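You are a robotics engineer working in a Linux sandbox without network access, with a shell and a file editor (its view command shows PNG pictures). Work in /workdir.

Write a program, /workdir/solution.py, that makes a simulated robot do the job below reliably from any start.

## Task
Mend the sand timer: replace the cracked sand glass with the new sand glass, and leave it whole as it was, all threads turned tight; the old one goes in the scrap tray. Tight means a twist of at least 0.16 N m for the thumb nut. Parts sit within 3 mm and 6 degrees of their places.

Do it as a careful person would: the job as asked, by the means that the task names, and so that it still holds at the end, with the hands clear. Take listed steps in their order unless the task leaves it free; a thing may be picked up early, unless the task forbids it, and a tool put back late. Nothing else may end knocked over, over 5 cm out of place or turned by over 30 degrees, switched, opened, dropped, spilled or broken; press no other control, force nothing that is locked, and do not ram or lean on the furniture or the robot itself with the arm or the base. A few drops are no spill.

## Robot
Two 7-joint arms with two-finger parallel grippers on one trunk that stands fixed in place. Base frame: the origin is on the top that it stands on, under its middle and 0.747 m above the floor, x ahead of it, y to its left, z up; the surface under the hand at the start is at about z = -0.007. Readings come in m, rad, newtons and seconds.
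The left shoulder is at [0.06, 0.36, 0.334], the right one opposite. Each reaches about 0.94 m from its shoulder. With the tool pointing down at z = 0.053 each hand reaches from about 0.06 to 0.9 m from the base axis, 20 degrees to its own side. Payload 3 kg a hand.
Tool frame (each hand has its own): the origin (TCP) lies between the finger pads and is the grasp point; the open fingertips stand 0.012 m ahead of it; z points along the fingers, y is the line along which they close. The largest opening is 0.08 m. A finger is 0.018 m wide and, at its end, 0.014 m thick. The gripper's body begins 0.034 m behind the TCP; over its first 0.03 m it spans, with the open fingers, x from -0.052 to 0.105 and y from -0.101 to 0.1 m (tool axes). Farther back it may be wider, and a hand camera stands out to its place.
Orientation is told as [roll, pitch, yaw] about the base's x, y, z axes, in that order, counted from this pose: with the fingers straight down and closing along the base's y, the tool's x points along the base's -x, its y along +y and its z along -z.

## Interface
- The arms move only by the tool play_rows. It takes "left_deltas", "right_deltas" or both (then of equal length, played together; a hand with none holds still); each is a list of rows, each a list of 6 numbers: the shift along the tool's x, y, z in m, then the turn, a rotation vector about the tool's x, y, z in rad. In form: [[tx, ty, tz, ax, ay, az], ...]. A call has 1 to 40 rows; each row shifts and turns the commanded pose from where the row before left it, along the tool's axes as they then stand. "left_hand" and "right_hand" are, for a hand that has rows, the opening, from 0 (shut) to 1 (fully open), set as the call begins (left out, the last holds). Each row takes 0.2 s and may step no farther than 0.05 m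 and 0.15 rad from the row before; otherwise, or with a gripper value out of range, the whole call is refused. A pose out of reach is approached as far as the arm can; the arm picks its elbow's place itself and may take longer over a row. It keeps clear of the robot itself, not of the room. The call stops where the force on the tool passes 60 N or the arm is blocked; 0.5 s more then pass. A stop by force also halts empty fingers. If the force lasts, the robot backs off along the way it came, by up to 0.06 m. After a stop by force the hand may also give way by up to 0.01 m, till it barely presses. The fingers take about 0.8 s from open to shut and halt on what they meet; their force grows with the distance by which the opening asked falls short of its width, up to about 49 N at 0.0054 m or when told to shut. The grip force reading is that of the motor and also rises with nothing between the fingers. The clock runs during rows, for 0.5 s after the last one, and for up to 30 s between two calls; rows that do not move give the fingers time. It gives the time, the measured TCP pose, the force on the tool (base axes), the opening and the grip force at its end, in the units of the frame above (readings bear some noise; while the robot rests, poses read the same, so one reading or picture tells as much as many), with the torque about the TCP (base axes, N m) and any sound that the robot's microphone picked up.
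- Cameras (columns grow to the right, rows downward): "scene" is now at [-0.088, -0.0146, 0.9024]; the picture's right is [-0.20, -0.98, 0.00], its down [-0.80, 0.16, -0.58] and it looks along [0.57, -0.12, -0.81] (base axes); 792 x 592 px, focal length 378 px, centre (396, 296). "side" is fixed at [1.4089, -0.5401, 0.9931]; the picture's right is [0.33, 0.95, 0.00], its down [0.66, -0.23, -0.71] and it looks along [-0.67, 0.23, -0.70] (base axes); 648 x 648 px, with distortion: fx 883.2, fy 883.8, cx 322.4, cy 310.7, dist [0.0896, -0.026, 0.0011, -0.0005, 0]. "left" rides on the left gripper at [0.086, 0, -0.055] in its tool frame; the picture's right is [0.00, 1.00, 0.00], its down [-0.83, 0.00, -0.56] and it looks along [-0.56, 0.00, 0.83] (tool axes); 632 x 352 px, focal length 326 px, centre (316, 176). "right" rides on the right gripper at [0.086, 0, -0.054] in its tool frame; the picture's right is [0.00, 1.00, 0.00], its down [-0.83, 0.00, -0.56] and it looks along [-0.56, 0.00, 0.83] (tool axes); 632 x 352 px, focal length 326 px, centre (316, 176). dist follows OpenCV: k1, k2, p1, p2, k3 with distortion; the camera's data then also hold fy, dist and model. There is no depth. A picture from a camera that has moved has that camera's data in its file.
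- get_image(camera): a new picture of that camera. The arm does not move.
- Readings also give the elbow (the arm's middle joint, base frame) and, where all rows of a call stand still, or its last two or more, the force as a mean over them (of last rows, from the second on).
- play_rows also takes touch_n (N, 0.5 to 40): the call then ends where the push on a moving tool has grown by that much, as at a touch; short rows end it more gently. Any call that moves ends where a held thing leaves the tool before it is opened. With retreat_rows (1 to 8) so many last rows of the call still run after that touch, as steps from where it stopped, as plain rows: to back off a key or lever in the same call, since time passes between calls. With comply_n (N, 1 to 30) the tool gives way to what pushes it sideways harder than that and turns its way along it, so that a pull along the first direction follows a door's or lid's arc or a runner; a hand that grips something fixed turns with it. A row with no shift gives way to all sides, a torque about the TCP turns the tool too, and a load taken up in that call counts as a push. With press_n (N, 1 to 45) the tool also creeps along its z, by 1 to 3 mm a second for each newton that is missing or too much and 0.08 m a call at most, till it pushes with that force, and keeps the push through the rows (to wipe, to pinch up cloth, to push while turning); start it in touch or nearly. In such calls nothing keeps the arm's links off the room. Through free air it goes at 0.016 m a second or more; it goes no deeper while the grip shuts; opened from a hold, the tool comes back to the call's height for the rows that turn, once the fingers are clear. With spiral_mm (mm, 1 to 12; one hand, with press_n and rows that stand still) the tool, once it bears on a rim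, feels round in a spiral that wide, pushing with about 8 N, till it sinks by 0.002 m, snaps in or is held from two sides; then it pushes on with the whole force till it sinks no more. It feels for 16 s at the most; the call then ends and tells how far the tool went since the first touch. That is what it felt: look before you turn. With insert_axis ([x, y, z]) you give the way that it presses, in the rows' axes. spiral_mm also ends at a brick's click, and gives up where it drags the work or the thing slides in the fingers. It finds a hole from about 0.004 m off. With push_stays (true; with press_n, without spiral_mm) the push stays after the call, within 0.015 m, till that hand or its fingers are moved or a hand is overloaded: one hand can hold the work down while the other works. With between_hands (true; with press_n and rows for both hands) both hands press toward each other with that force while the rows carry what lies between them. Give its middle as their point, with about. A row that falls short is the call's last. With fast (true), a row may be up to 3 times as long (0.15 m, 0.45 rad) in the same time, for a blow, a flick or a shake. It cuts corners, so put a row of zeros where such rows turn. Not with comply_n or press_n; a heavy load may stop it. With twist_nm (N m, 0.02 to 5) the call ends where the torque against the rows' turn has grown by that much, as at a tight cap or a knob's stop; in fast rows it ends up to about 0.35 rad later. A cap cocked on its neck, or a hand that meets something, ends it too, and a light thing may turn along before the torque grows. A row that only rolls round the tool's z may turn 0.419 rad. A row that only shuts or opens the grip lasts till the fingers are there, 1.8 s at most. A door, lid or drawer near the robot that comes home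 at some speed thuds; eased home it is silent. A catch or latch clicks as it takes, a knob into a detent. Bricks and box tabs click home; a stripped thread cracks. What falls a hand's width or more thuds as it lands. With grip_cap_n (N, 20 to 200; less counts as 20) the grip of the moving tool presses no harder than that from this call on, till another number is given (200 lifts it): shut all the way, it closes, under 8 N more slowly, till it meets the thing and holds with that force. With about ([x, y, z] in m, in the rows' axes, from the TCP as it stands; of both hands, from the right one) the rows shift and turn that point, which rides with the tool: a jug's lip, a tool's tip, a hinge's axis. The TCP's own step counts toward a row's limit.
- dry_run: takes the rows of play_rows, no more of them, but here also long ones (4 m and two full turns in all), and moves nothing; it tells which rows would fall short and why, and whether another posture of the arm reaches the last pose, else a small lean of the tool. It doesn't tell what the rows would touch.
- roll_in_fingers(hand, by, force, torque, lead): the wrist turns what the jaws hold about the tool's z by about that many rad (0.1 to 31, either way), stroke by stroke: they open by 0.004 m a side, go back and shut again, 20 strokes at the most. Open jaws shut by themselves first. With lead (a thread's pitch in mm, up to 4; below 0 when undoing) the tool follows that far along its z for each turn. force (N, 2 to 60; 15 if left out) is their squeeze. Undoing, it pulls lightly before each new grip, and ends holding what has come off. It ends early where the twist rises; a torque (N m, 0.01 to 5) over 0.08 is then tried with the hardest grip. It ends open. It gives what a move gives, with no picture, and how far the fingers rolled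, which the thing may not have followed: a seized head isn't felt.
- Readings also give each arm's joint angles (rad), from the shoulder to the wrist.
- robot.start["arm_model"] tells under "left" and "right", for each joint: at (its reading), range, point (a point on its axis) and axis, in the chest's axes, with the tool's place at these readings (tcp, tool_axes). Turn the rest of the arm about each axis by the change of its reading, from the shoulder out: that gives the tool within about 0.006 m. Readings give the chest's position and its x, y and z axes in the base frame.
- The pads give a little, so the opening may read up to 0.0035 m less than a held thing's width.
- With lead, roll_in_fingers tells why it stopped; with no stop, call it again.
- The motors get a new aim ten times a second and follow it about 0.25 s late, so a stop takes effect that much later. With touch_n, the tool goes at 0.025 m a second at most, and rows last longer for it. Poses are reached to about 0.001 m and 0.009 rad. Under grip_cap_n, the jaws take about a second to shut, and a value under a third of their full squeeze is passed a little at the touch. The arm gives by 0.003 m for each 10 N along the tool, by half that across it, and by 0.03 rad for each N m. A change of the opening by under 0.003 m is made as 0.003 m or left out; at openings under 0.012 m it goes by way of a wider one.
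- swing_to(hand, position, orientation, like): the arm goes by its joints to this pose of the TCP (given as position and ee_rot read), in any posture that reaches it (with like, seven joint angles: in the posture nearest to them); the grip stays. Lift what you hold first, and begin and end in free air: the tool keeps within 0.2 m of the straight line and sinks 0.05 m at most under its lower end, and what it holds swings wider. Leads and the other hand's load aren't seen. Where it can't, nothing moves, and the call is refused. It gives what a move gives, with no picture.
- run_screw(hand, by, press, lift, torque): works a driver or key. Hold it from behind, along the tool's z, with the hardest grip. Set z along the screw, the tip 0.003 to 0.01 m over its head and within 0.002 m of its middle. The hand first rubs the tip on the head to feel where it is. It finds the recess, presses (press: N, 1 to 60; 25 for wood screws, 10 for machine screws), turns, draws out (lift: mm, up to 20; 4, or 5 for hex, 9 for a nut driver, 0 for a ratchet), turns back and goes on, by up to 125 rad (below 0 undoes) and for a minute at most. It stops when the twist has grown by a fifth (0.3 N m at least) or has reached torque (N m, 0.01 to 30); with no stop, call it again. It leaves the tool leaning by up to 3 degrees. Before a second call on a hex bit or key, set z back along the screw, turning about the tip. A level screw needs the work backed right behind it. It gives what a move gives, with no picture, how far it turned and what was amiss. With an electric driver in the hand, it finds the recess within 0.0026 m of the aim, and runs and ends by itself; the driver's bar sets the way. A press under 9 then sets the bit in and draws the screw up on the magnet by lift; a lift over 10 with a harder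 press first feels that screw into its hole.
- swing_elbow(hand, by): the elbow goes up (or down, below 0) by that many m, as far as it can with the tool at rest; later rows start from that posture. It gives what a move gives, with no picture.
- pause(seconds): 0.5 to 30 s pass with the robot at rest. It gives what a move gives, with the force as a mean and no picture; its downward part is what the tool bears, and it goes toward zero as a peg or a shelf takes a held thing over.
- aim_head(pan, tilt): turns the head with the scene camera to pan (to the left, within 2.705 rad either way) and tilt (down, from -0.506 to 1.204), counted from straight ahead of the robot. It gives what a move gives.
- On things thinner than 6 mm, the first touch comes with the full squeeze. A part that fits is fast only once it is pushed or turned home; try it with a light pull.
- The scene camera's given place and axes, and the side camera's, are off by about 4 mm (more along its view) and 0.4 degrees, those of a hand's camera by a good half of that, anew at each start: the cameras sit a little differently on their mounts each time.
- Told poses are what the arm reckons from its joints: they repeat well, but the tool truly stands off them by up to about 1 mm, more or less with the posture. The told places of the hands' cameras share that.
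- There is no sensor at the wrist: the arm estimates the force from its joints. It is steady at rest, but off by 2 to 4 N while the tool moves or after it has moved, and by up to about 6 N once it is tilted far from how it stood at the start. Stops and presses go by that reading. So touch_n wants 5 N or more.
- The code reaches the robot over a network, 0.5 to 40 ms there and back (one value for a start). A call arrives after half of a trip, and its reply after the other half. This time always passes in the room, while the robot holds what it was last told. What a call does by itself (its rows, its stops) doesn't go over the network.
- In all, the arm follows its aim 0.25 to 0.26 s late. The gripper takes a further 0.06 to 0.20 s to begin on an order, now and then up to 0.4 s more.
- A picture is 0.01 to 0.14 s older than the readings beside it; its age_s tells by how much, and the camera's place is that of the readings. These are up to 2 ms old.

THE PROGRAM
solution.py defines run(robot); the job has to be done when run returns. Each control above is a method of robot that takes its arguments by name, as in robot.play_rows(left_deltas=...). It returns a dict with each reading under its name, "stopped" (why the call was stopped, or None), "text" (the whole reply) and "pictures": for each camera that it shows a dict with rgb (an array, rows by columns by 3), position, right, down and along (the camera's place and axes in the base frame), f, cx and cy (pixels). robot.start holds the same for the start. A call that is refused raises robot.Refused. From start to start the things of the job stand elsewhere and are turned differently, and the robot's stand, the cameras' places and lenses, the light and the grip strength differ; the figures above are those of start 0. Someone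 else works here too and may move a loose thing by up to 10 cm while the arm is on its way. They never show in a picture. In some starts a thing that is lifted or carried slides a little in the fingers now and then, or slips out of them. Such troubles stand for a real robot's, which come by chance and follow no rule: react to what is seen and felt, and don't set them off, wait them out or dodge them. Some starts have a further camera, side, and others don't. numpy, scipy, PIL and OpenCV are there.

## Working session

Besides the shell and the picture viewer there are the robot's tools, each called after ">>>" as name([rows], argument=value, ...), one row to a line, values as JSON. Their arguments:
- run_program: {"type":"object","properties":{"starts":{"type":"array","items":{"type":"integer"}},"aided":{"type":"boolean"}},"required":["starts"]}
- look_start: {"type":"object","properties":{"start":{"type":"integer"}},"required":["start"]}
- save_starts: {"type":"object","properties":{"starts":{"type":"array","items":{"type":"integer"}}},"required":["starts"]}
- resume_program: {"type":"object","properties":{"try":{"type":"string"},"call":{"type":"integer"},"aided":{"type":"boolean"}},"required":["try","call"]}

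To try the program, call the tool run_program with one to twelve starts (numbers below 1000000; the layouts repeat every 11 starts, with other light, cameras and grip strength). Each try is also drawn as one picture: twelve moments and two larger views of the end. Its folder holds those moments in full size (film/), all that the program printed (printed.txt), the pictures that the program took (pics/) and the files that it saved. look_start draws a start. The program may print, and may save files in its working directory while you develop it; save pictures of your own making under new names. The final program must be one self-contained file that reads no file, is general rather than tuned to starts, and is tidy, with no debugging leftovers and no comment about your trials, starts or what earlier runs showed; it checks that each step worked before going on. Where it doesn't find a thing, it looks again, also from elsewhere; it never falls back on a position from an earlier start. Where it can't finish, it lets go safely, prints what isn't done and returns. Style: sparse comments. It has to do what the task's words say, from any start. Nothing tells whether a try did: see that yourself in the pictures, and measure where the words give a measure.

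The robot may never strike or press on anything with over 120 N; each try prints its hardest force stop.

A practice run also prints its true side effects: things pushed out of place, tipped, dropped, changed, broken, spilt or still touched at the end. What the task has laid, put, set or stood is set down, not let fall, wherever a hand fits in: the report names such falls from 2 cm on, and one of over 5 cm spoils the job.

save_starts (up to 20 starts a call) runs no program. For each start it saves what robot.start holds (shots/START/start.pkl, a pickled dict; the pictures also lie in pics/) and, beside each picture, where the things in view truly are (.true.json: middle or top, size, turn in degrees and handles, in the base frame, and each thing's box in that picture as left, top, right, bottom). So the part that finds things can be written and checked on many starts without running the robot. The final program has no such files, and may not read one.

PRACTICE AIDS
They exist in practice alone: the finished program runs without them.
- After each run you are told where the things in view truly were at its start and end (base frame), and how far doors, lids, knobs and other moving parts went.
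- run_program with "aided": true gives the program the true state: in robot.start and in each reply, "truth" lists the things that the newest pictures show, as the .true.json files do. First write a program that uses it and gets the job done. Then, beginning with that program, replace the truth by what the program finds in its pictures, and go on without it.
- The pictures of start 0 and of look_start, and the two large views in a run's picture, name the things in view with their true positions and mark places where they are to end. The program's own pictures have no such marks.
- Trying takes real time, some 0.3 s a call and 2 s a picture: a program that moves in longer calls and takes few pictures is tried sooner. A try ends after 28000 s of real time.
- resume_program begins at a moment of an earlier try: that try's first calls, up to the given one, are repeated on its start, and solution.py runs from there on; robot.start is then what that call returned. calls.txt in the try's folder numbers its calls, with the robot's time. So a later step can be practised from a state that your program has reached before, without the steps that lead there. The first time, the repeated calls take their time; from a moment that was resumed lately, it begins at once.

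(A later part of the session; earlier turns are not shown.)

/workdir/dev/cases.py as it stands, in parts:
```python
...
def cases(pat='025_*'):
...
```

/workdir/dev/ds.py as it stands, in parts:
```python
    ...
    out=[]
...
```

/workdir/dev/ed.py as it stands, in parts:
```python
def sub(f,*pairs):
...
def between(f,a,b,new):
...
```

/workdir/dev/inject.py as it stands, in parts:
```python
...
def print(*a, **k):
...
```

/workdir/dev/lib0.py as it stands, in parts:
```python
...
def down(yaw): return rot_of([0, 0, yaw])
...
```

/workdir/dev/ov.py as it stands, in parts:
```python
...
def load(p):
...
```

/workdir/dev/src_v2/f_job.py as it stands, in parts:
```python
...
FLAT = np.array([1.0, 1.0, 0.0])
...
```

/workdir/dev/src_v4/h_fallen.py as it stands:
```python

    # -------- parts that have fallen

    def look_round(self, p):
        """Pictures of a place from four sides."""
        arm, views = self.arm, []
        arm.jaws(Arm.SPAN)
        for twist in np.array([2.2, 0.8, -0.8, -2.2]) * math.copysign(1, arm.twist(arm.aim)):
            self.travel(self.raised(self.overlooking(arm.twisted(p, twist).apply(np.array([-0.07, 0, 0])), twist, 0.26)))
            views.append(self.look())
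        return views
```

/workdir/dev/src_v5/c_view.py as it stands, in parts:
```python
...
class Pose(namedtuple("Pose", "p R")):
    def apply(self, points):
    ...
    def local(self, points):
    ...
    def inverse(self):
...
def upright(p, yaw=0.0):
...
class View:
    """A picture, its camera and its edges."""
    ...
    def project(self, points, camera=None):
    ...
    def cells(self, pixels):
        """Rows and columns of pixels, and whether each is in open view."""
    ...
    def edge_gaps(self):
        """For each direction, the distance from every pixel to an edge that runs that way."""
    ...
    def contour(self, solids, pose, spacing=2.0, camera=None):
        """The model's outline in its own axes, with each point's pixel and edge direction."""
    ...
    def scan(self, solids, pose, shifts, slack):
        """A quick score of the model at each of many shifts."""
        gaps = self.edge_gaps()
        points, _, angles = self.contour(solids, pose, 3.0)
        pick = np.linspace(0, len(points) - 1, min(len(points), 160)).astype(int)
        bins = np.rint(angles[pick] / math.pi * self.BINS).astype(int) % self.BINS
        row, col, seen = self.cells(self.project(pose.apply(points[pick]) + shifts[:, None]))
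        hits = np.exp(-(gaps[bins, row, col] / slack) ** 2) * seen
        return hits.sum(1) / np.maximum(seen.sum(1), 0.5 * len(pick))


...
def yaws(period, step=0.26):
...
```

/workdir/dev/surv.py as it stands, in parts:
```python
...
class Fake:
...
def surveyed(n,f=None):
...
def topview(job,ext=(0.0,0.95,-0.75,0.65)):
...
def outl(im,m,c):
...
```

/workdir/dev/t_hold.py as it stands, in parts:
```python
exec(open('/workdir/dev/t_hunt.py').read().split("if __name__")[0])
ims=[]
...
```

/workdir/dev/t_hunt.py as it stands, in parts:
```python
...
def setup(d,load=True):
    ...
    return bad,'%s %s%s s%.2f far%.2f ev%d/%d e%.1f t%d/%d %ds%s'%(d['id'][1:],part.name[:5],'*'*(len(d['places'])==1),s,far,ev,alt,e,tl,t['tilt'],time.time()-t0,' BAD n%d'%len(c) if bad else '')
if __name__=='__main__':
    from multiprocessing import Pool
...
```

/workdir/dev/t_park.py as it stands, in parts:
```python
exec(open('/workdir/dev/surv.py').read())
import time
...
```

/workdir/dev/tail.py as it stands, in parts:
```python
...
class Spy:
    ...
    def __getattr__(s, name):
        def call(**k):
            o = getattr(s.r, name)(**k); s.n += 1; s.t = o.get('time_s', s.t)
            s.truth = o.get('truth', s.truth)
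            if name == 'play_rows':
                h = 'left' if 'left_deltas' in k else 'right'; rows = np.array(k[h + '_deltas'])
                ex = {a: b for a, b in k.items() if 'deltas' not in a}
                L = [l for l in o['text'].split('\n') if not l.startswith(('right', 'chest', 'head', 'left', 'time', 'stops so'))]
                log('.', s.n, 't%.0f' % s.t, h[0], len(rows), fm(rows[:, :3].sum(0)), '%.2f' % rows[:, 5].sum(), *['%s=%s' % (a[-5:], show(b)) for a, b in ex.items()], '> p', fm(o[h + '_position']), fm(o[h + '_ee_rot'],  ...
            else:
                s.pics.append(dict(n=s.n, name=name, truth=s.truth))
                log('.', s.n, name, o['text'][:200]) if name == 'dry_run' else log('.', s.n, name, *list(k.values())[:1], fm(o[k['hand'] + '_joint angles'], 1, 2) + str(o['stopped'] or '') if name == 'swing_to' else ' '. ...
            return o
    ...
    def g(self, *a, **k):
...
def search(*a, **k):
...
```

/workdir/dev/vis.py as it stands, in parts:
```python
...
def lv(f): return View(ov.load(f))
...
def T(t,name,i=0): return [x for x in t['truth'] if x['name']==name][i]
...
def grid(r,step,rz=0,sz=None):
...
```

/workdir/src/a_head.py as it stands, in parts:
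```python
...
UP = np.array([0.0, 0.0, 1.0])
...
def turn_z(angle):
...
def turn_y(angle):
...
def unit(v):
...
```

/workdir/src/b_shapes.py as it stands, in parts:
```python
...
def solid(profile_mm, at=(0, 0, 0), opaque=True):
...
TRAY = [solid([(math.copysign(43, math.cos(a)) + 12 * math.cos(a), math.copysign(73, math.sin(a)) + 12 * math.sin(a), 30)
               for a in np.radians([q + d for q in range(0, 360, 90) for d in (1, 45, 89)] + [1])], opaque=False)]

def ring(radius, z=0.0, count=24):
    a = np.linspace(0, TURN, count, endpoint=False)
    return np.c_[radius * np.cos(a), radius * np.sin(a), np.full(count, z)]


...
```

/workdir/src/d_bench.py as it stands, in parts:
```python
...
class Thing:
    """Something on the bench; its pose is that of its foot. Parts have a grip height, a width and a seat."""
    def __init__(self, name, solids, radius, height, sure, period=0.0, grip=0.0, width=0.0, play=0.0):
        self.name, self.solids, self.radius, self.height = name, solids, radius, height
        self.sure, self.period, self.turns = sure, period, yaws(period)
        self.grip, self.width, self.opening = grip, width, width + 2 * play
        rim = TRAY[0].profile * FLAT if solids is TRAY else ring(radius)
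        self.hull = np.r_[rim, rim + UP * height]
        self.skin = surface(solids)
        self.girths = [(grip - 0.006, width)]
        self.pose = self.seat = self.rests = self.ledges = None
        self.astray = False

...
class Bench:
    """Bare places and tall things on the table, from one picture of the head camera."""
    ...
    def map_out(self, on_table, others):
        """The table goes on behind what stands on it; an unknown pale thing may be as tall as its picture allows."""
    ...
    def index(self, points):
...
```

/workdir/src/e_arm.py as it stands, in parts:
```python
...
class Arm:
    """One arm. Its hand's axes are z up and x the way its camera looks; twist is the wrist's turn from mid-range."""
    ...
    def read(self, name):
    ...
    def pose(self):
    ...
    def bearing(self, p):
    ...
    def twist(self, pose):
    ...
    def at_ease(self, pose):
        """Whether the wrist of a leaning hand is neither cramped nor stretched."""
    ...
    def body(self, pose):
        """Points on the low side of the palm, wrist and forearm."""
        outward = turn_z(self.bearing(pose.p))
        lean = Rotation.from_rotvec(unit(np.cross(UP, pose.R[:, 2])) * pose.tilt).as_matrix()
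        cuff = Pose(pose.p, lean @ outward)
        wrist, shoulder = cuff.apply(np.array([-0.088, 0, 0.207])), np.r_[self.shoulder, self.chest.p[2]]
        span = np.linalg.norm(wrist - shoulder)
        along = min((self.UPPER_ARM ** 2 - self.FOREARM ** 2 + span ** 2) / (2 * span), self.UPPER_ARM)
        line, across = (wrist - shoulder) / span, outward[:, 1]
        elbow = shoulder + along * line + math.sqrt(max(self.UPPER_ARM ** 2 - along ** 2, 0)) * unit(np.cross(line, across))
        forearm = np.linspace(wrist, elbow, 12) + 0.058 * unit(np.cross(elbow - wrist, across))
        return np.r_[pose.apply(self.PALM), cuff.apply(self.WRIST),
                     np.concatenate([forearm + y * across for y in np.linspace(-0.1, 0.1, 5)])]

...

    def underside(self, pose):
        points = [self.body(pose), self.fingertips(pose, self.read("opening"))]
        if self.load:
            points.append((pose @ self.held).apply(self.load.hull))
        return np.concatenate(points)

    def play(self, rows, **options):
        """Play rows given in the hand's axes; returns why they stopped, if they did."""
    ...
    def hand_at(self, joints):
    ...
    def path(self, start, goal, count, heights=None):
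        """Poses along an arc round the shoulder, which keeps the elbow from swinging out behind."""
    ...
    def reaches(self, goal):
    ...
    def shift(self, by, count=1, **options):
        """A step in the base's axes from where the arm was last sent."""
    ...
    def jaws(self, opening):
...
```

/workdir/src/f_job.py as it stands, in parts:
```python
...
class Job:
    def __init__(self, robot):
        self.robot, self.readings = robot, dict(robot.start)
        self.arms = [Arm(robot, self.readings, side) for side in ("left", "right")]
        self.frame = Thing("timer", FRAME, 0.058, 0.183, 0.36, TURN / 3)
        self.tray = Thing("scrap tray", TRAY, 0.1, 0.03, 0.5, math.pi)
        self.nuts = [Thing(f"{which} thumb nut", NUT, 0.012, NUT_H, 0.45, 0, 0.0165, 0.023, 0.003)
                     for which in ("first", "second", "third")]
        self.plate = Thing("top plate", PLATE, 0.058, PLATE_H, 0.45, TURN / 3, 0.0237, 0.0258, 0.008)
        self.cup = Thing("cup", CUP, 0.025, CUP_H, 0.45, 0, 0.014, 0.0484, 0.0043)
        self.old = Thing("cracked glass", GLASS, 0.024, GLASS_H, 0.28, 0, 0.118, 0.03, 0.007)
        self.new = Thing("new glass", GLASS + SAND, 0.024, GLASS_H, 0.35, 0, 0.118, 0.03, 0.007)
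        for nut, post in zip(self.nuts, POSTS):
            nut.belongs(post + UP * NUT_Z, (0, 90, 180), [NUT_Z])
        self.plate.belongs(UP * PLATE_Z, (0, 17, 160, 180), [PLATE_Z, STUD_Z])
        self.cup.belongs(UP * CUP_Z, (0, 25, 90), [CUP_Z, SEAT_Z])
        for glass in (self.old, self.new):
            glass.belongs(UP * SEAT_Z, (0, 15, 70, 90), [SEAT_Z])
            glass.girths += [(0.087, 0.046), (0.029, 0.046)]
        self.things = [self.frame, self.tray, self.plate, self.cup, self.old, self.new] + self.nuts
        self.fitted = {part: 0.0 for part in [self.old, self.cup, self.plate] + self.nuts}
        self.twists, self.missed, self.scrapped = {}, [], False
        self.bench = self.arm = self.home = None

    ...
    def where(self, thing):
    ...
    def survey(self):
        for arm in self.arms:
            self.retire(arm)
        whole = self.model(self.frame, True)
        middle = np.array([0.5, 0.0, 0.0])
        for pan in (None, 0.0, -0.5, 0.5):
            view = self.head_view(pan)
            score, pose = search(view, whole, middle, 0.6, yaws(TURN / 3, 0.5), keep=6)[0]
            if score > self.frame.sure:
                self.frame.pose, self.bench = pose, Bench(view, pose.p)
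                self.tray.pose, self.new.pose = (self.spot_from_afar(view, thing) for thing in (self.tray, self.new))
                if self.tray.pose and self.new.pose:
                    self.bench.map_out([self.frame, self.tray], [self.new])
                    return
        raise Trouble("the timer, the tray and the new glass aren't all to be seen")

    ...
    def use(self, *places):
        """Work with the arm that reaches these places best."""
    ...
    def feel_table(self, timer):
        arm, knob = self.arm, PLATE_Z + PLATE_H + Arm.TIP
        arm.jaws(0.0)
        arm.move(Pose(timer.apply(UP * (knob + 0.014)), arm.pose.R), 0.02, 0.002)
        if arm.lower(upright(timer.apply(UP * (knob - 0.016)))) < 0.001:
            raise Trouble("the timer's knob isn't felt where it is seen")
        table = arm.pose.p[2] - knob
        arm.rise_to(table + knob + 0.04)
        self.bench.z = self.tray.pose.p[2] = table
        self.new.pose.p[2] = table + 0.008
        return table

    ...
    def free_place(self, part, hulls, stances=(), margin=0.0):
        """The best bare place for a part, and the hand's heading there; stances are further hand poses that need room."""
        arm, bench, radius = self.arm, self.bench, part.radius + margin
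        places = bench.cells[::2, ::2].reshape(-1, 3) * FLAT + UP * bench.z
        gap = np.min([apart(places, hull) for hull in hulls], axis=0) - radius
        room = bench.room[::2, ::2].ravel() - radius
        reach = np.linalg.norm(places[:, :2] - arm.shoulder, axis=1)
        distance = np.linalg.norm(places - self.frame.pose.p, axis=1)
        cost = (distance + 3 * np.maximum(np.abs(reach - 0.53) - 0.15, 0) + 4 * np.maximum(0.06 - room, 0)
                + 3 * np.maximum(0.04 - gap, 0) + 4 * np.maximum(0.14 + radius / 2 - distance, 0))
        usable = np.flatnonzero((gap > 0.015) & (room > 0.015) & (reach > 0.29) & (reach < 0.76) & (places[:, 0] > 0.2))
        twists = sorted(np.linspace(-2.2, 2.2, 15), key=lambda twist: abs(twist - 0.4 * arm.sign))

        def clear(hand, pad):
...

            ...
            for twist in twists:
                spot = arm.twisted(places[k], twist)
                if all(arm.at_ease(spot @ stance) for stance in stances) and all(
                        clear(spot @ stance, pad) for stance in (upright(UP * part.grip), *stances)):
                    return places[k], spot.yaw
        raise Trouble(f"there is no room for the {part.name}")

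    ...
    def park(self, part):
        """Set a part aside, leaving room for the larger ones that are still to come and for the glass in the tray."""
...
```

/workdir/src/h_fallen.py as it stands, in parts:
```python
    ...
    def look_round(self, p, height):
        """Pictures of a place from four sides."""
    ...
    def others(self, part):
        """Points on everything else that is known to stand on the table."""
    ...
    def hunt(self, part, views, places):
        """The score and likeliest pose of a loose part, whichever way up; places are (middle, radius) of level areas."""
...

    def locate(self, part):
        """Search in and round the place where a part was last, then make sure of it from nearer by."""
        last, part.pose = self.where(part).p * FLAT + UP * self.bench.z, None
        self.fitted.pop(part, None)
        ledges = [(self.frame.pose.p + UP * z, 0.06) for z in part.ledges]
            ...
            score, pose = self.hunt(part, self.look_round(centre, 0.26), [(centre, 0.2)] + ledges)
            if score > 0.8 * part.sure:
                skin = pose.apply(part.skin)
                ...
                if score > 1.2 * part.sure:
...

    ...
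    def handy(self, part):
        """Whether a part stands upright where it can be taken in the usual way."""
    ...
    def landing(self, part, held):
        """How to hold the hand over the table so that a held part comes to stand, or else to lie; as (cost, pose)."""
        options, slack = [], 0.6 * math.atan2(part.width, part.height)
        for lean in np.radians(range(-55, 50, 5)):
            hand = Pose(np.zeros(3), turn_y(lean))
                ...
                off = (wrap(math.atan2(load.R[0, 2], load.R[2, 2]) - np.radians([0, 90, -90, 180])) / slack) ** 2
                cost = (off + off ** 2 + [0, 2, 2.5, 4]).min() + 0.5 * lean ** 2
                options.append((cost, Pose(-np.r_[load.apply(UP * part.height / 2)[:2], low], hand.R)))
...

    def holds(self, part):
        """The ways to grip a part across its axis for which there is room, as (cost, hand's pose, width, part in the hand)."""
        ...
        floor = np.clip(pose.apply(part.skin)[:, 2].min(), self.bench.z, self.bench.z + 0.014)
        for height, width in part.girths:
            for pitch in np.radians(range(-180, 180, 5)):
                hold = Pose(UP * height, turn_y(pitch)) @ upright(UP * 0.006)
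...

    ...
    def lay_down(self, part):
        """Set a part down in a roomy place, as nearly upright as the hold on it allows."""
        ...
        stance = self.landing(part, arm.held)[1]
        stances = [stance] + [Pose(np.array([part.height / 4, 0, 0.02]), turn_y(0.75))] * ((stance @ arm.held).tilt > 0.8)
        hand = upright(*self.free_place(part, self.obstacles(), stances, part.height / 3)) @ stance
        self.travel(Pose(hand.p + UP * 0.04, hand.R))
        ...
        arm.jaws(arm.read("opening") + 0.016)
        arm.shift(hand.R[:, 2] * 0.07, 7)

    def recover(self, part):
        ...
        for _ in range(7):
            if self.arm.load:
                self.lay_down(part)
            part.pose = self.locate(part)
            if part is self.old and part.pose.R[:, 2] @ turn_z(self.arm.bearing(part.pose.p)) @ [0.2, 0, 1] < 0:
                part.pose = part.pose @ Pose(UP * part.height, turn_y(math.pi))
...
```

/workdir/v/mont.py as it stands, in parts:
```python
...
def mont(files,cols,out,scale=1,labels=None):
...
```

View /tmp/m.png

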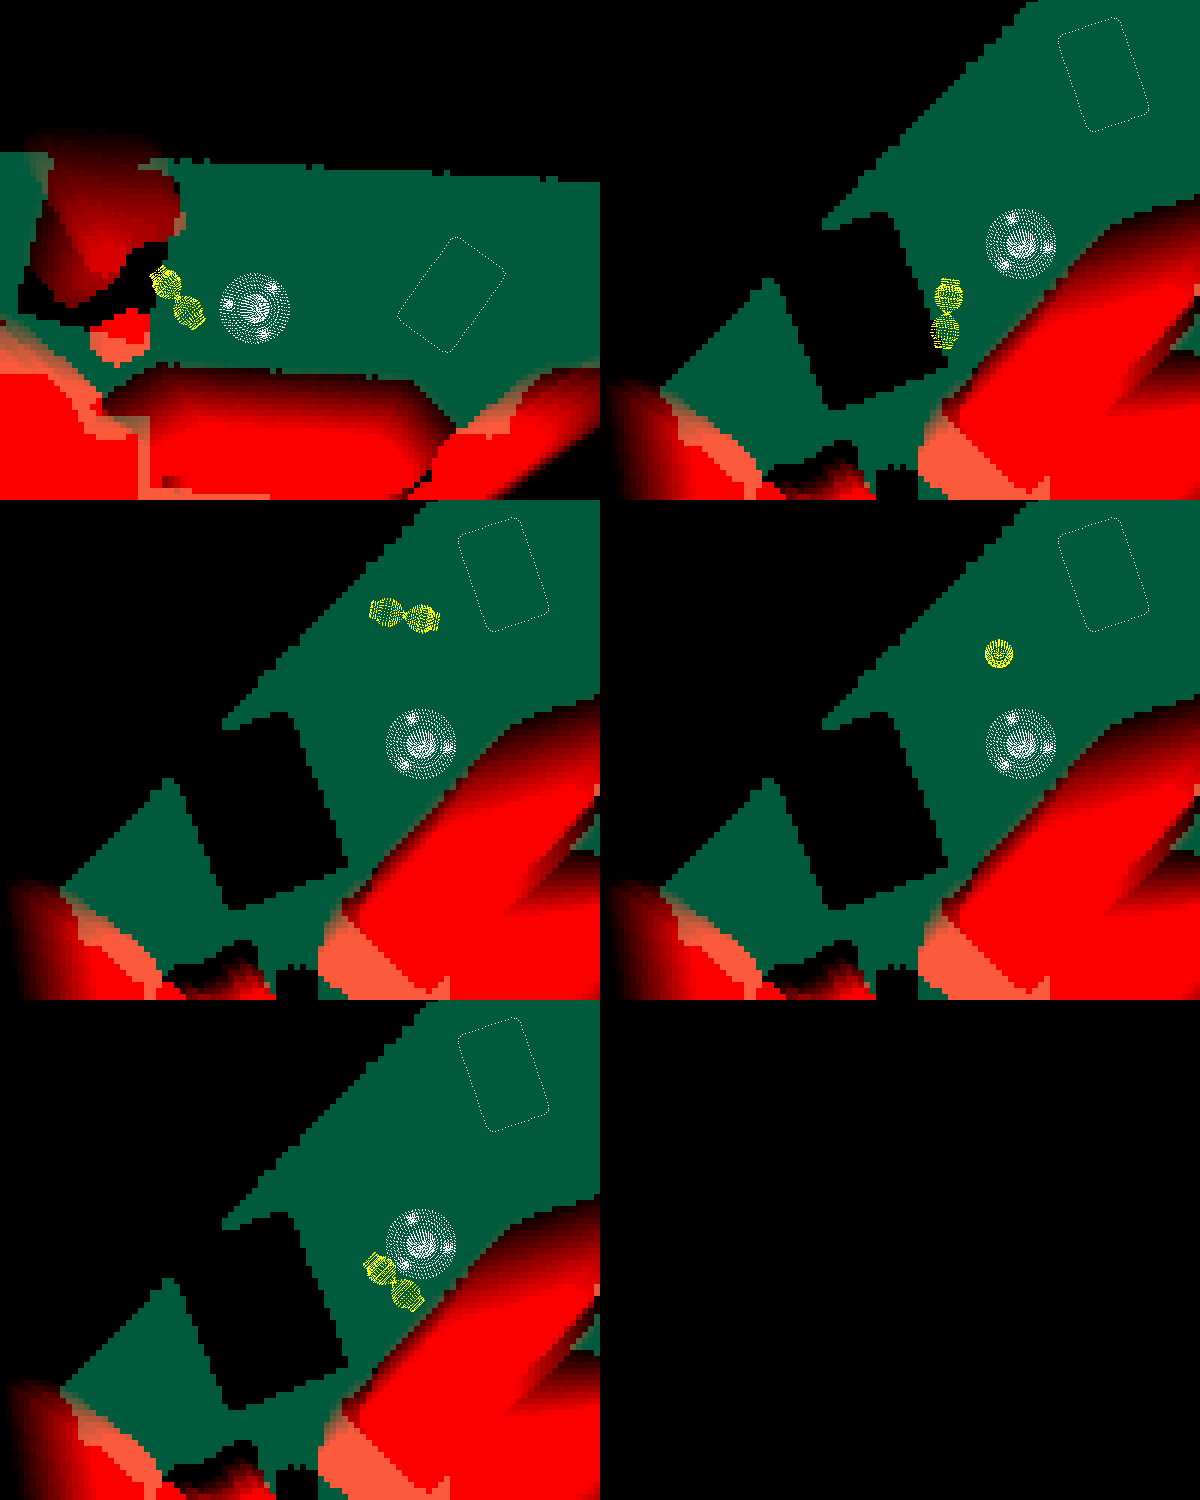

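```bash
cd /workdir && cat dev/surv.py | head -30; cat > /tmp/b.py <<'EOF'
exec(open('/workdir/dev/vis.py').read())
ims=[]
for s in range(12):
    st=pickle.load(open(f'/workdir/shots/{s}/start.pkl','rb')); v=View(st['pictures']['scene'])
    T_=[t for f in glob.glob(f'/workdir/shots/{s}/pics/*.true.json') for t in (lambda j: j if isinstance(j,list) else j.get('things',j.get('truth')))(json.load(open(f)))]
    b=[t for t in T_ if t['name']=='spares board']; g=[t for t in T_ if t['name']=='new sand glass']
    if not b: print(s,'no'); continue
    b=b[0]; P=upright(b['centre'],math.radians(b['yaw'])); print(s,b['size'],P.local(np.array(g[0]['centre'])).round(3) if g else '')
EOF
python /tmp/b.py; python - <<'EOF'
import sys,glob,cv2; sys.path[:0]=['/workdir/v']
from mont import mont
ims=[cv2.imread(sorted(glob.glob(f'/workdir/runs/{r}/pics/*scene.png'))[-1])[60:400,100:700] for r in ['042_start2','042_start5','040_start4','024_start10']]
mont(ims,2,'/tmp/m.png',1,['']*9)
EOF
```

```text
exec(open('/workdir/dev/vis.py').read())
class Fake:
    Refused=Exception
    def __init__(s,n):
        s.start=pickle.load(open(f'/workdir/shots/{n}/start.pkl','rb'))
def surveyed(n,f=None):
    f=f or sorted(glob.glob(f'/workdir/runs/02[01]_start{n}/pics/004_scene.png'))[0]
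    job=Job(Fake(n%11)); job.retire=lambda a:None; job.head_view=lambda pan=None: lv(f)
    job.survey(); return job
PX=400
def topview(job,ext=(0.0,0.95,-0.75,0.65)):
    xs=np.arange(ext[1],ext[0],-1/PX); ys=np.arange(ext[3],ext[2],-1/PX)
    P=np.stack(np.meshgrid(xs,ys,[job.bench.z],indexing='ij'),-1)[:,:,0]
    u=job.bench.view.project(P).astype(np.float32)
    im=cv2.remap(job.bench.view.rgb[:,:,::-1],u[...,0],u[...,1],cv2.INTER_LINEAR)
    px=lambda p:(int((ext[3]-p[1])*PX),int((ext[1]-p[0])*PX))
    return np.ascontiguousarray(im),P,px
def outl(im,m,c):
    cv2.drawContours(im,cv2.findContours(np.uint8(m),cv2.RETR_LIST,cv2.CHAIN_APPROX_NONE)[0],-1,c,1)
def quick(n):
    f,P=pickle.load(open('/workdir/dev/surv.pkl','rb'))[n]
    job=Job(Fake(n%11))
    for t,p in zip((job.frame,job.tray,job.new),P): t.pose=Pose(*p)
    job.bench=Bench(lv(f),job.frame.pose.p); job.bench.map_out([job.frame,job.tray],[job.new]); return job
0 no
1 no
2 [0.2, 0.26, 0.014] [-0.048  0.024  0.059]
3 [0.2, 0.26, 0.014] [-0.043  0.007  0.059]
4 [0.2, 0.26, 0.014] [-0.052  0.027  0.059]
5 [0.2, 0.26, 0.014] [-0.043  0.029  0.059]
6 [0.2, 0.26, 0.014] [-0.071 -0.034  0.059]
7 [0.2, 0.26, 0.014] [-0.046  0.026  0.059]
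8 no
9 no
10 no
11 noTraceback (most recent call last):
  File "<stdin>", line 3, in <module>
IndexError: list index out of range
```

View /tmp/m.png

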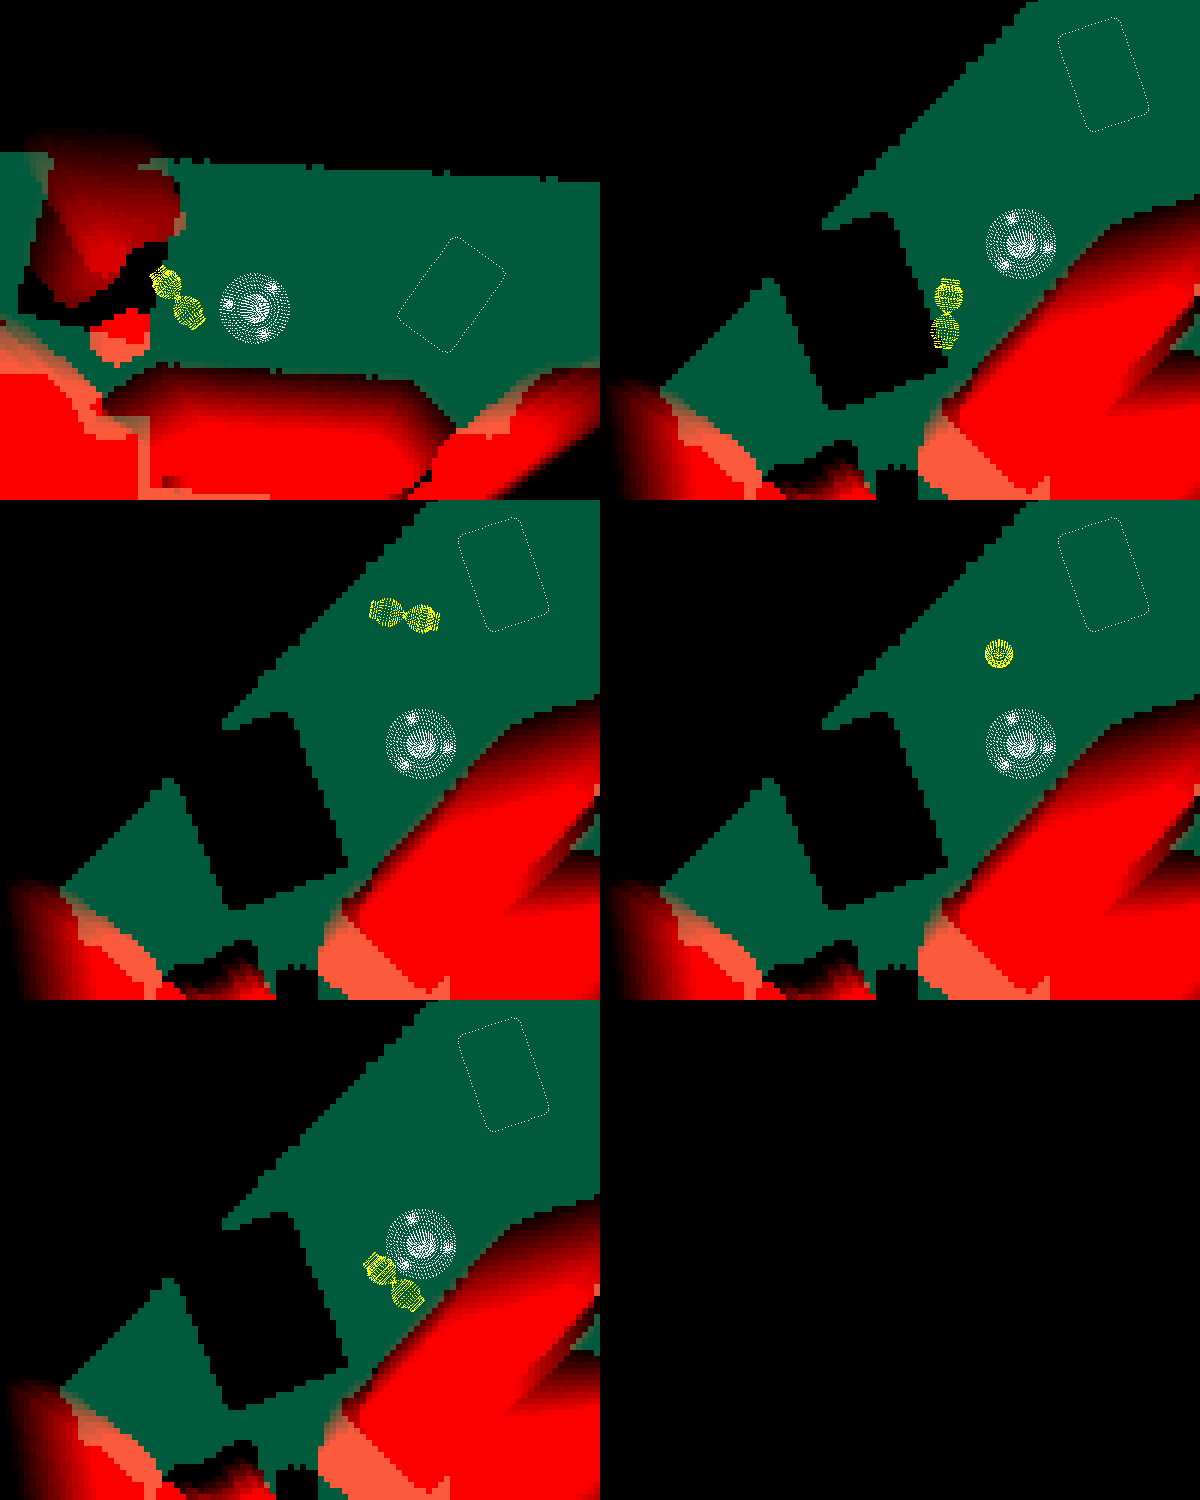

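```bash
cd /workdir && cat > /tmp/e.py <<'EOF'
exec(open('/workdir/dev/ed.py').read())
sub('b_shapes.py', ("""

def ring(radius""", """BOARD = [solid([(100, 130, 14), (-100, 130, 14), (-100, -130, 14), (100, -130, 14), (100, 130, 14)], opaque=False)]


def ring(radius"""))
sub('d_bench.py', ("rim = TRAY[0].profile * FLAT if solids is TRAY else ring(radius)", "rim = solids[0].profile * FLAT if solids[0].profile.shape[1] == 3 else ring(radius)"))
sub('f_job.py',
("""        self.nuts = [Thing(""", """        self.board = Thing("spares board", BOARD, 0.16, 0.014, 0.4, math.pi)
        self.nuts = [Thing("""),
("[self.frame, self.tray, self.plate, self.cup,", "[self.frame, self.tray, self.board, self.plate, self.cup,"),
("""                    self.bench.map_out([self.frame, self.tray], [self.new])
""", """                    score, pose = search(view, BOARD, self.new.pose.p, 0.12, yaws(math.pi, 0.06))[0]
                    self.board.pose = pose if score > self.board.sure else None
                    self.bench.map_out([self.frame, self.tray], [t for t in (self.new, self.board) if t.pose])
"""),
("""        self.bench.z = self.tray.pose.p[2] = table
        self.new.pose.p[2] = table + 0.008
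""", """        self.bench.z = table
        for thing, height in ((self.tray, 0), (self.board, 0), (self.new, 0.008)):
            if thing.pose:
                thing.pose.p[2] = table + height
"""))
EOF
python /tmp/e.py; cat > dev/t_board.py <<'EOF'
exec(open('/workdir/dev/surv.py').read())
def one(a):
    n,f=a; job=surveyed(n,f); v=job.bench.view
    sc=search(v,BOARD,job.new.pose.p,0.12,yaws(math.pi,0.06))
    im,P,px=topview(job,(0.1,0.8,-0.6,0.6)); h=job.bench.heights[job.bench.index(P)].T
    outl(im,h>0.02,(0,200,255)); outl(im,h>0.15,(0,0,255))
    if job.board.pose: cv2.polylines(im,[np.int32([px(p) for p in job.board.pose.apply(BOARD[0].profile)])],True,(0,255,0),1)
    return '%d:%.2f %s'%(n,sc[0][0],sc[0][1].local(job.new.pose.p)[:2].round(2)),im
if __name__=='__main__':
    F={}
    for f in sorted(glob.glob('/workdir/runs/0[24]*/pics/00[3-6]_scene.png')):
        F[int(f.split('_start')[1].split('/')[0])]=f
    from multiprocessing import Pool
    with Pool(2) as P: R=P.map(one,sorted(F.items()))
    print(*[r[0] for r in R]); mont([cv2.resize(r[1],None,fx=.8,fy=.8,interpolation=cv2.INTER_AREA) for r in R],4,'/tmp/m.png',1,[str(n) for n in sorted(F)])
EOF
export OMP_NUM_THREADS=1 OPENBLAS_NUM_THREADS=1; time python dev/t_board.py
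```

```text
0:0.93 [-0.07  0.02] 1:0.92 [-0.07  0.03] 2:0.97 [-0.04  0.01] 3:0.88 [-0.04  0.  ] 4:0.94 [-0.05  0.02] 5:0.95 [-0.05  0.02] 6:0.91 [-0.06 -0.05] 7:0.88 [-0.04  0.02] 8:0.97 [-0.05 -0.01] 9:0.95 [-0.06 -0.  ] 10:0.96 [-0.05 -0.02] 11:0.91 [-0.07  0.02] 12:0.93 [-0.07  0.03] 15:0.96 [-0.05  0.02] 17:0.92 [-0.07 -0.05] 19:0.97 [-0.05 -0.02] 20:0.96 [-0.06 -0.  ] 21:0.96 [-0.05 -0.02]
real	1m7.996s
user	2m7.356s
sys	0m0.276s
```

View /tmp/m.png

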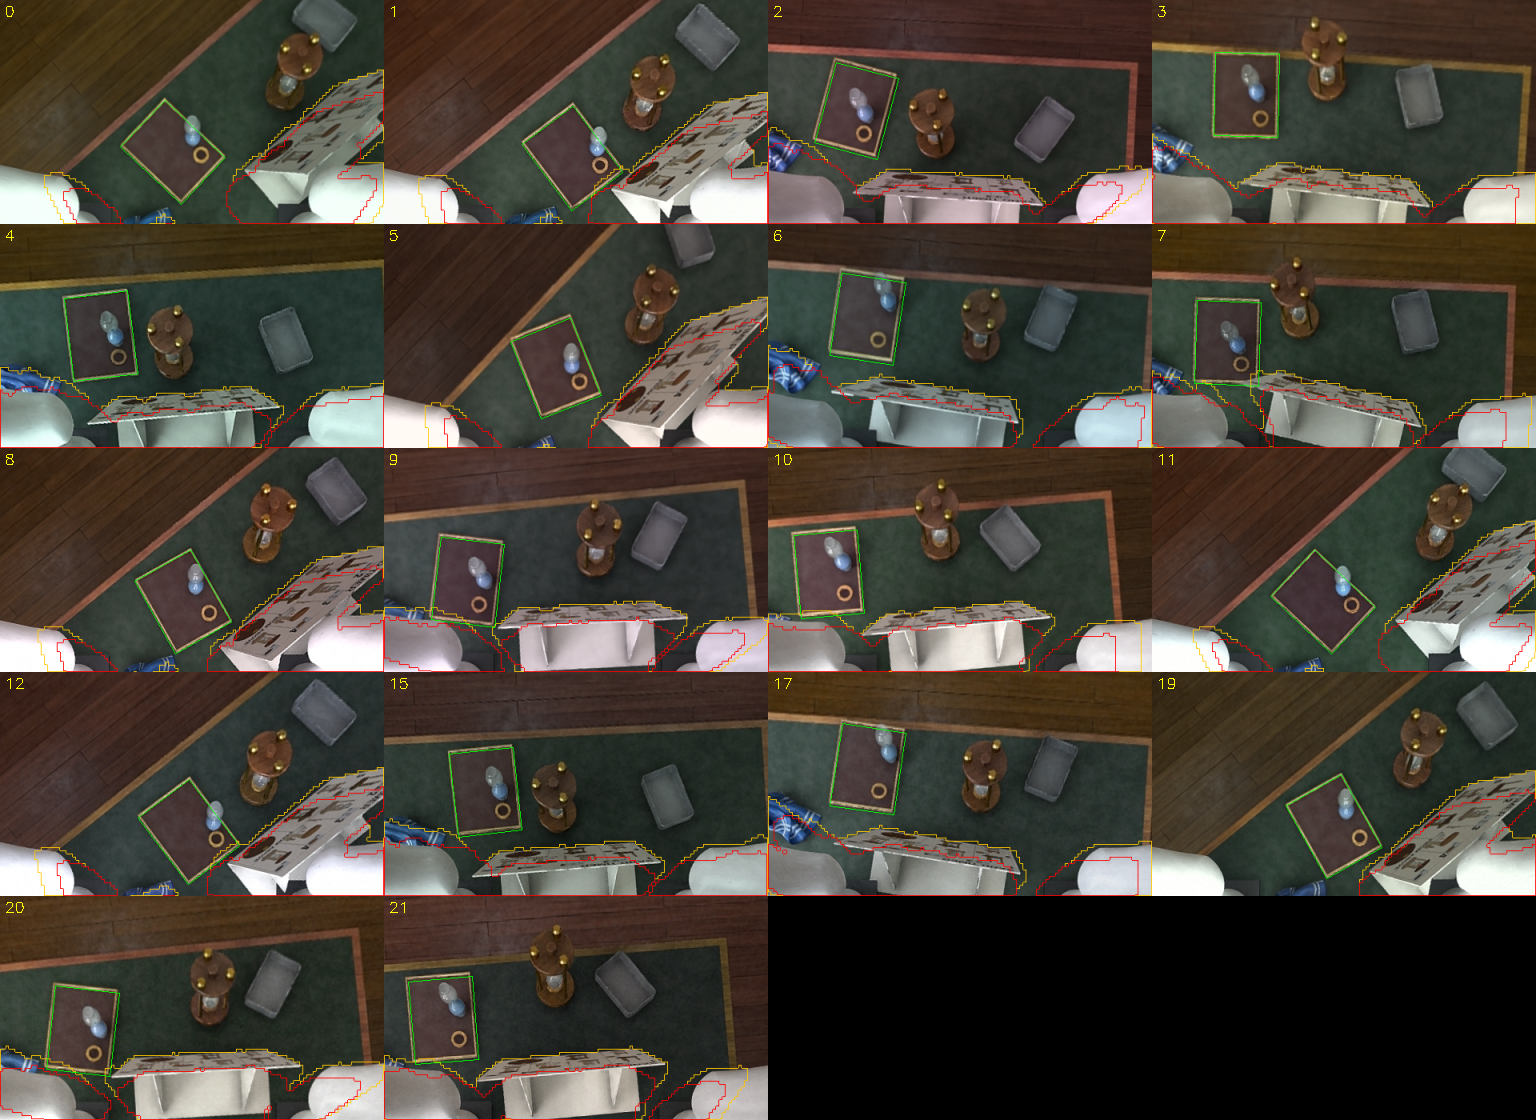

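```bash
cd /workdir && cat > /tmp/e.py <<'EOF'
exec(open('/workdir/dev/ed.py').read())
between('e_arm.py', "        outward = turn_z(self.bearing(pose.p))\n        lean =", "        forearm = np.linspace", """        axis, shoulder = pose.R[:, 2], np.r_[self.shoulder, self.chest.p[2]]
        forward = (pose.p - shoulder) * FLAT
        for _ in range(3 if pose.tilt > 0.1 else 1):
            side = unit(np.cross(axis, forward))
            side *= math.copysign(1, side @ np.cross(UP, pose.p - shoulder))
            cuff = Pose(pose.p, np.c_[np.cross(side, axis), side, axis])
            wrist = cuff.apply(np.array([-0.088, 0, 0.207]))
            span, line = np.linalg.norm(wrist - shoulder), unit(wrist - shoulder)
            along = min((self.UPPER_ARM ** 2 - self.FOREARM ** 2 + span ** 2) / (2 * span), self.UPPER_ARM)
            across = unit(np.cross(UP, line))
            elbow = shoulder + along * line + math.sqrt(max(self.UPPER_ARM ** 2 - along ** 2, 0)) * np.cross(line, across)
            forward = wrist - elbow + 0.21 * np.cross(wrist - elbow, across)
""")
sub('e_arm.py', ("""            points.append((pose @ self.held).apply(self.load.hull))
""", """            points.append((pose @ self.held).apply(self.load.hull))
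        if self.load and self.load.astray:
            points.append(pose.p + self.load.hull - UP * self.load.height)
"""),
("""    def underside(self, pose):
""", """    def underside(self, pose):
        \"\"\"The arm's low points and those of its load; one that is held askew may swing down.\"\"\"
"""))
sub('d_bench.py', ("self.girths = [(grip - 0.006, width)]", "self.girths = [(grip - 0.006, width, 180 if width > 1.5 * radius else 10)]"))
sub('f_job.py', ("[(0.087, 0.046), (0.029, 0.046)]", "[(0.087, 0.046, 180), (0.029, 0.046, 180)]"))
sub('h_fallen.py',
("""        last, part.pose = self.where(part).p * FLAT + UP * self.bench.z, None
""", """        last = self.where(part).p * FLAT + UP * self.bench.z
        part.pose = upright(last)
"""),
("""        options, slack = [], 0.6 * math.atan2(part.width, part.height)
        for lean in np.radians(range(-55, 50, 5)):""", """        options, slack = [], np.maximum(0.6 * math.atan2(part.width, part.height), [0, 0.3, 0.3, 0])
        for lean in np.radians(range(-25, 80, 5)):"""),
("[0, 2, 2.5, 4]).min() + 0.5 * lean ** 2", "[0, 2.2, 2, 4]).min() + 0.3 * lean ** 2"),
("""        for height, width in part.girths:
            for pitch in np.radians(range(-180, 180, 5)):""", """        for height, width, slant in part.girths:
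            for pitch in np.radians(range(-slant, slant + 1, 5)):"""),
("""        stances = [stance] + [Pose(np.array([part.height / 4, 0, 0.02]), turn_y(0.75))] * ((stance @ arm.held).tilt > 0.8)
""", """        stances, toward = [stance], (stance @ arm.held).R[0, 2]
        if abs(toward) > 0.7:
            stances.append(upright([0, 0, 0.02], math.pi * (toward > 0)) @ Pose(np.array([-part.height / 4, 0, 0]), turn_y(-0.35)))
"""),
("arm.shift(hand.R[:, 2] * 0.07, 7)", "arm.shift(UP * 0.06, 6)"))
sub('f_job.py', ("""                if all(arm.at_ease(spot @ stance) for stance in stances) and all(
                        clear(spot @ stance, pad) for stance in (upright(UP * part.grip), *stances)):
""", """                hands = [spot @ stance for stance in stances]
                if (all(map(arm.at_ease, hands)) and all(clear(hand, pad) for hand in hands + [spot @ upright(UP * part.grip)])
                        and all(map(arm.reaches, hands))):
"""))
sub('c_view.py', ("""        row, col, seen = self.cells(self.project(pose.apply(points[pick]) + shifts[:, None]))
""", """        x, y, z = (np.float32(self.camera.local(pose.apply(points[pick])).T[:, None])
                   + np.float32((shifts @ self.camera.R).T[:, :, None], order="C"))
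        scale = self.f / np.maximum(z, 1e-3)
        row, col, seen = self.cells(np.moveaxis([x * scale + float(self.centre[0]), y * scale + float(self.centre[1])], 0, -1))
"""))
EOF
python /tmp/e.py; cat > /tmp/t.py <<'EOF'
exec(open('/workdir/dev/t_hunt.py').read().split("if __name__")[0])
d=next(cases('042_start2')); job,part,views,c=setup(d); v=views[0]; v.edge_gaps()
sh=grid(0.06,0.0023); P=Pose(np.array(c[0]['centre']),turn_y(1.57)); print(len(sh))
def old(self, solids, pose, shifts, slack):
        gaps = self.edge_gaps()
        points, _, angles = self.contour(solids, pose, 3.0)
        pick = np.linspace(0, len(points) - 1, min(len(points), 160)).astype(int)
        bins = np.rint(angles[pick] / math.pi * self.BINS).astype(int) % self.BINS
        row, col, seen = self.cells(self.project(pose.apply(points[pick]) + shifts[:, None]))
        hits = np.exp(-(gaps[bins, row, col] / slack) ** 2) * seen
        return hits.sum(1) / np.maximum(seen.sum(1), 0.5 * len(pick))
for f in (old,View.scan):
    t0=time.time()
    for _ in range(10): r=f(v,part.solids,P,sh,2.5)
    print((time.time()-t0)/10,r.max())
t0=time.time(); v.contour(part.solids,P,3.0); print(time.time()-t0)
EOF
export OMP_NUM_THREADS=1 OPENBLAS_NUM_THREADS=1; python /tmp/t.py
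```

```text
2809
0.032644462585449216 0.22448234558105468Traceback (most recent call last):
  File "/tmp/t.py", line 14, in <module>
    for _ in range(10): r=f(v,part.solids,P,sh,2.5)
                          ~^^^^^^^^^^^^^^^^^^^^^^^^
  File "<string>", line 311, in scan
TypeError: function takes at most 1 argument (2 given)
```

```bash
cd /workdir && sed -i 's/, order="C"))/))/' src/c_view.py; export OMP_NUM_THREADS=1 OPENBLAS_NUM_THREADS=1; python /tmp/t.py
```

```text
2809
0.03024458885192871 0.22448234558105468
0.02150423526763916 0.22448234558105468
0.0034799575805664062
```

```bash
cd /workdir && cat > /tmp/e.py <<'EOF'
exec(open('/workdir/dev/ed.py').read())
between('c_view.py', "        x, y, z = (np.float32", "        hits = np.exp(-(gaps", "        row, col, seen = self.cells(self.project(pose.apply(points[pick]) + shifts[:, None]))\n")
between('h_fallen.py', "    def locate(", "            if score > 0.8 * part.sure", '''    def locate(self, part, radius):
        """Search in and round the place where a part was last, then make sure of it from nearer by."""
        last = self.where(part).p * FLAT + UP * self.bench.z
        part.pose = upright(last)
        self.fitted.pop(part, None)
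        ledges = [(self.frame.pose.p + UP * z, 0.06) for z in part.ledges]
        around = (last + ring(0.2, count=6)).clip([0.28, -0.7, -1], [0.8, 0.7, 1])
        for centre, radius in [(last, radius)] + [(centre, 0.2) for centre in around]:
            score, pose = self.hunt(part, self.look_round(centre, 0.26), [(centre, radius)] + ledges * (radius > 0.1))
''')
sub('h_fallen.py', ("""            if self.arm.load:
                self.lay_down(part)
            part.pose = self.locate(part)
""", """            radius = 0.06 if self.arm.load else 0.2
            if self.arm.load:
                self.lay_down(part)
            part.pose = self.locate(part, radius)
"""))
EOF
python /tmp/e.py; cat > dev/t_mc.py <<'EOF'
exec(open('/workdir/dev/surv.py').read())
import time,os
def files():
    F={}
    for f in sorted(glob.glob('/workdir/runs/0[24]*/pics/00[3-6]_scene.png')): F[int(f.split('_start')[1].split('/')[0])]=f
    return F
def cache(n):
    f=files()[n]; job=surveyed(n,f); return f,[tuple(t.pose) for t in (job.frame,job.tray,job.new,job.board)]
def scene(n):
    f,P=pickle.load(open('/workdir/dev/surv2.pkl','rb'))[n]; job=Job(Fake(n%11))
    for t,p in zip((job.frame,job.tray,job.new,job.board),P): t.pose=Pose(*p)
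    job.bench=Bench(lv(f),job.frame.pose.p); job.bench.map_out([job.frame,job.tray],[job.new,job.board])
    job.retire=lambda a:None; job.calibrate=lambda:None
    for a in job.arms: a.jaws=lambda o,a=a: job.readings.update({a.side+'_opening':o})
    job.use(job.frame.pose.p,job.tray.pose.p); return job
def ikq(arm,goal):
    lo,hi=np.array(arm.links['range']).T
    def f(q):
        off=goal.inverse()@arm.hand_at(q); return np.r_[off.p*100,Rotation.from_matrix(off.R).as_rotvec()*20,0.2*q[2]]
    b=arm.bearing(goal.p)*-arm.sign
    r=least_squares(f,np.clip([b,0.3,0,2,0,1.8,-0.785+arm.sign*arm.twist(goal)],lo+.06,hi-.06),bounds=(lo+.05,hi-.05),max_nfev=25); return r.x,np.abs(r.fun[:6]).max()<0.1 and abs(r.x[2])<0.5
Arm.reaches=lambda arm,goal: ikq(arm,goal)[1]
def parkall(job,parts):
    for p in parts:
        job.fitted.pop(p); job.put=lambda part,place,h: setattr(part,'pose',upright(place)); job.park(p)
def best(job,part):
    job.use(part.pose.p)
    for arm in sorted(job.arms,key=lambda a:a is not job.arm):
        job.arm=arm; arm.jaws(part.opening)
        for o in sorted(job.holds(part),key=lambda o:o[0])[:10]:
            if arm.reaches(o[1]): return o
def story(job,part):
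    s=''
    for k in range(4):
        if part.pose.tilt<0.05 and job.handy(part): return s+'.'
        o=best(job,part)
        if not o: return s+'X'
        arm=job.arm; arm.load,arm.held=part,o[3]; got=[]
        def stop(h): got.append(h); raise KeyError
        job.travel=stop
        try: job.lay_down(part)
        except KeyError: pass
        except Trouble: arm.load=None; return s+'R'
        arm.load=None; P=got[0]@o[3]; a=P.R[:,2]; t=round(P.tilt/(math.pi/2))*math.pi/2
        R=turn_z(math.atan2(a[1],a[0]))@turn_y(t); m=P.apply(UP*part.height/2)-R[:,2]*part.height/2
        part.pose=Pose(np.r_[m[:2],job.bench.z-(part.skin@R[2]).min()],R); s+=arm.side[0]
    return s+'L'
def one(n):
    rng=np.random.default_rng(n); job=scene(n); out=[]; main=job.arm; t0=time.time()
    for part,before,tilts in ((job.nuts[0],[],(0,0,90,180)),(job.cup,job.nuts[1:]+[job.plate],(0,0,0)),(job.old,[],(0,90,90,90,90,68))):
        job.arm=main; parkall(job,before); job.fitted.pop(part); r=[]
        for tilt in tilts:
            job.frame.pose=upright(job.frame.pose.p,rng.uniform(0,6.28))
            while True:
                R=turn_z(rng.uniform(0,6.28))@turn_y(math.radians(tilt)); p=job.frame.pose.p+np.r_[rng.uniform(-.17,.17,2),-(part.skin@R[2]).min()]
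                sk=Pose(p,R).apply(part.skin); g=np.linalg.norm((sk-job.frame.pose.p)[:,:2],axis=1).min()-0.058
                if 0<g<0.02 and cKDTree(job.others(part)).query(sk)[0].min()>0.001 and job.bench.heights[job.bench.index(sk)].max()<0.03: break
            part.pose=Pose(p,R); job.arm=main; r.append('%d/%d%s'%(tilt,g*1000,story(job,part)))
        out.append(' '.join(r)); job.fitted[part]=0; part.pose=None; job.arm=main; parkall(job,[part])
    return '%d: %s (%ds)'%(n,' | '.join(out),time.time()-t0)
if __name__=='__main__':
    from multiprocessing import Pool
    with Pool(2) as P:
        if not os.path.exists('/workdir/dev/surv2.pkl'): pickle.dump(P.map(cache,range(11)),open('/workdir/dev/surv2.pkl','wb'))
        for l in P.imap(one,range(11)): print(l,flush=True)
EOF
export OMP_NUM_THREADS=1 OPENBLAS_NUM_THREADS=1; time timeout 560 python dev/t_mc.py
```

```text
0: 0/12r. 0/6X 90/13X 180/11X | 0/5r. 0/0X 0/11r. | 0/7r. 90/16R 90/10R 90/17R 90/4r. 68/1r. (19s)
1: 0/7X 0/18r. 90/16X 180/8X | 0/10r. 0/18X 0/11r. | 0/7r. 90/16X 90/3rr. 90/17rr. 90/9rr. 68/10X (23s)
2: 0/2X 0/19r. 90/16X 180/8X | 0/1X 0/0X 0/6r. | 0/9r. 90/19X 90/6r. 90/18r. 90/16rr. 68/3rr. (13s)
3: 0/14l. 0/2X 90/3X 180/14rrrrL | 0/10r. 0/3r. 0/17l. | 0/12r. 90/11rr. 90/13rr. 90/5X 90/5rr. 68/1rr. (14s)
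4: 0/17r. 0/3X 90/18X 180/7X | 0/4X 0/8X 0/17r. | 0/7r. 90/5X 90/14ll. 90/6X 90/9rr. 68/3rll. (13s)
5: 0/3X 0/13X 90/5X 180/11rrrrL | 0/19X 0/6r. 0/14r. | 0/3r. 90/4rr. 90/1rr. 90/19X 90/11rr. 68/3r. (22s)
6: 0/5X 0/19r. 90/9X 180/15X | 0/4r. 0/17r. 0/7r. | 0/12r. 90/3X 90/9ll. 90/4R 90/13R 68/4rr. (25s)
7: 0/1X 0/7l. 90/12l. 180/15llllL | 0/11X 0/17X 0/18l. | 0/12l. 90/12X 90/18r. 90/4X 90/18ll. 68/18r. (11s)
8: 0/15X 0/3lr. 90/19r. 180/3X | 0/17X 0/9r. 0/10r. | 0/10r. 90/1X 90/15X 90/14R 90/18X 68/13r. (24s)
9: 0/3r. 0/8X 90/6X 180/17rlllL | 0/7r. 0/16X 0/11X | 0/13R 90/8R 90/1R 90/7R 90/11R 68/18rrrrL (21s)
10: 0/12X 0/18r. 90/14X 180/13llllL | 0/2l. 0/6l. 0/13r. | 0/6r. 90/15R 90/10R 90/0R 90/10R 68/1R (24s)
real	2m35.574s
user	4m40.444s
sys	0m0.327s
```

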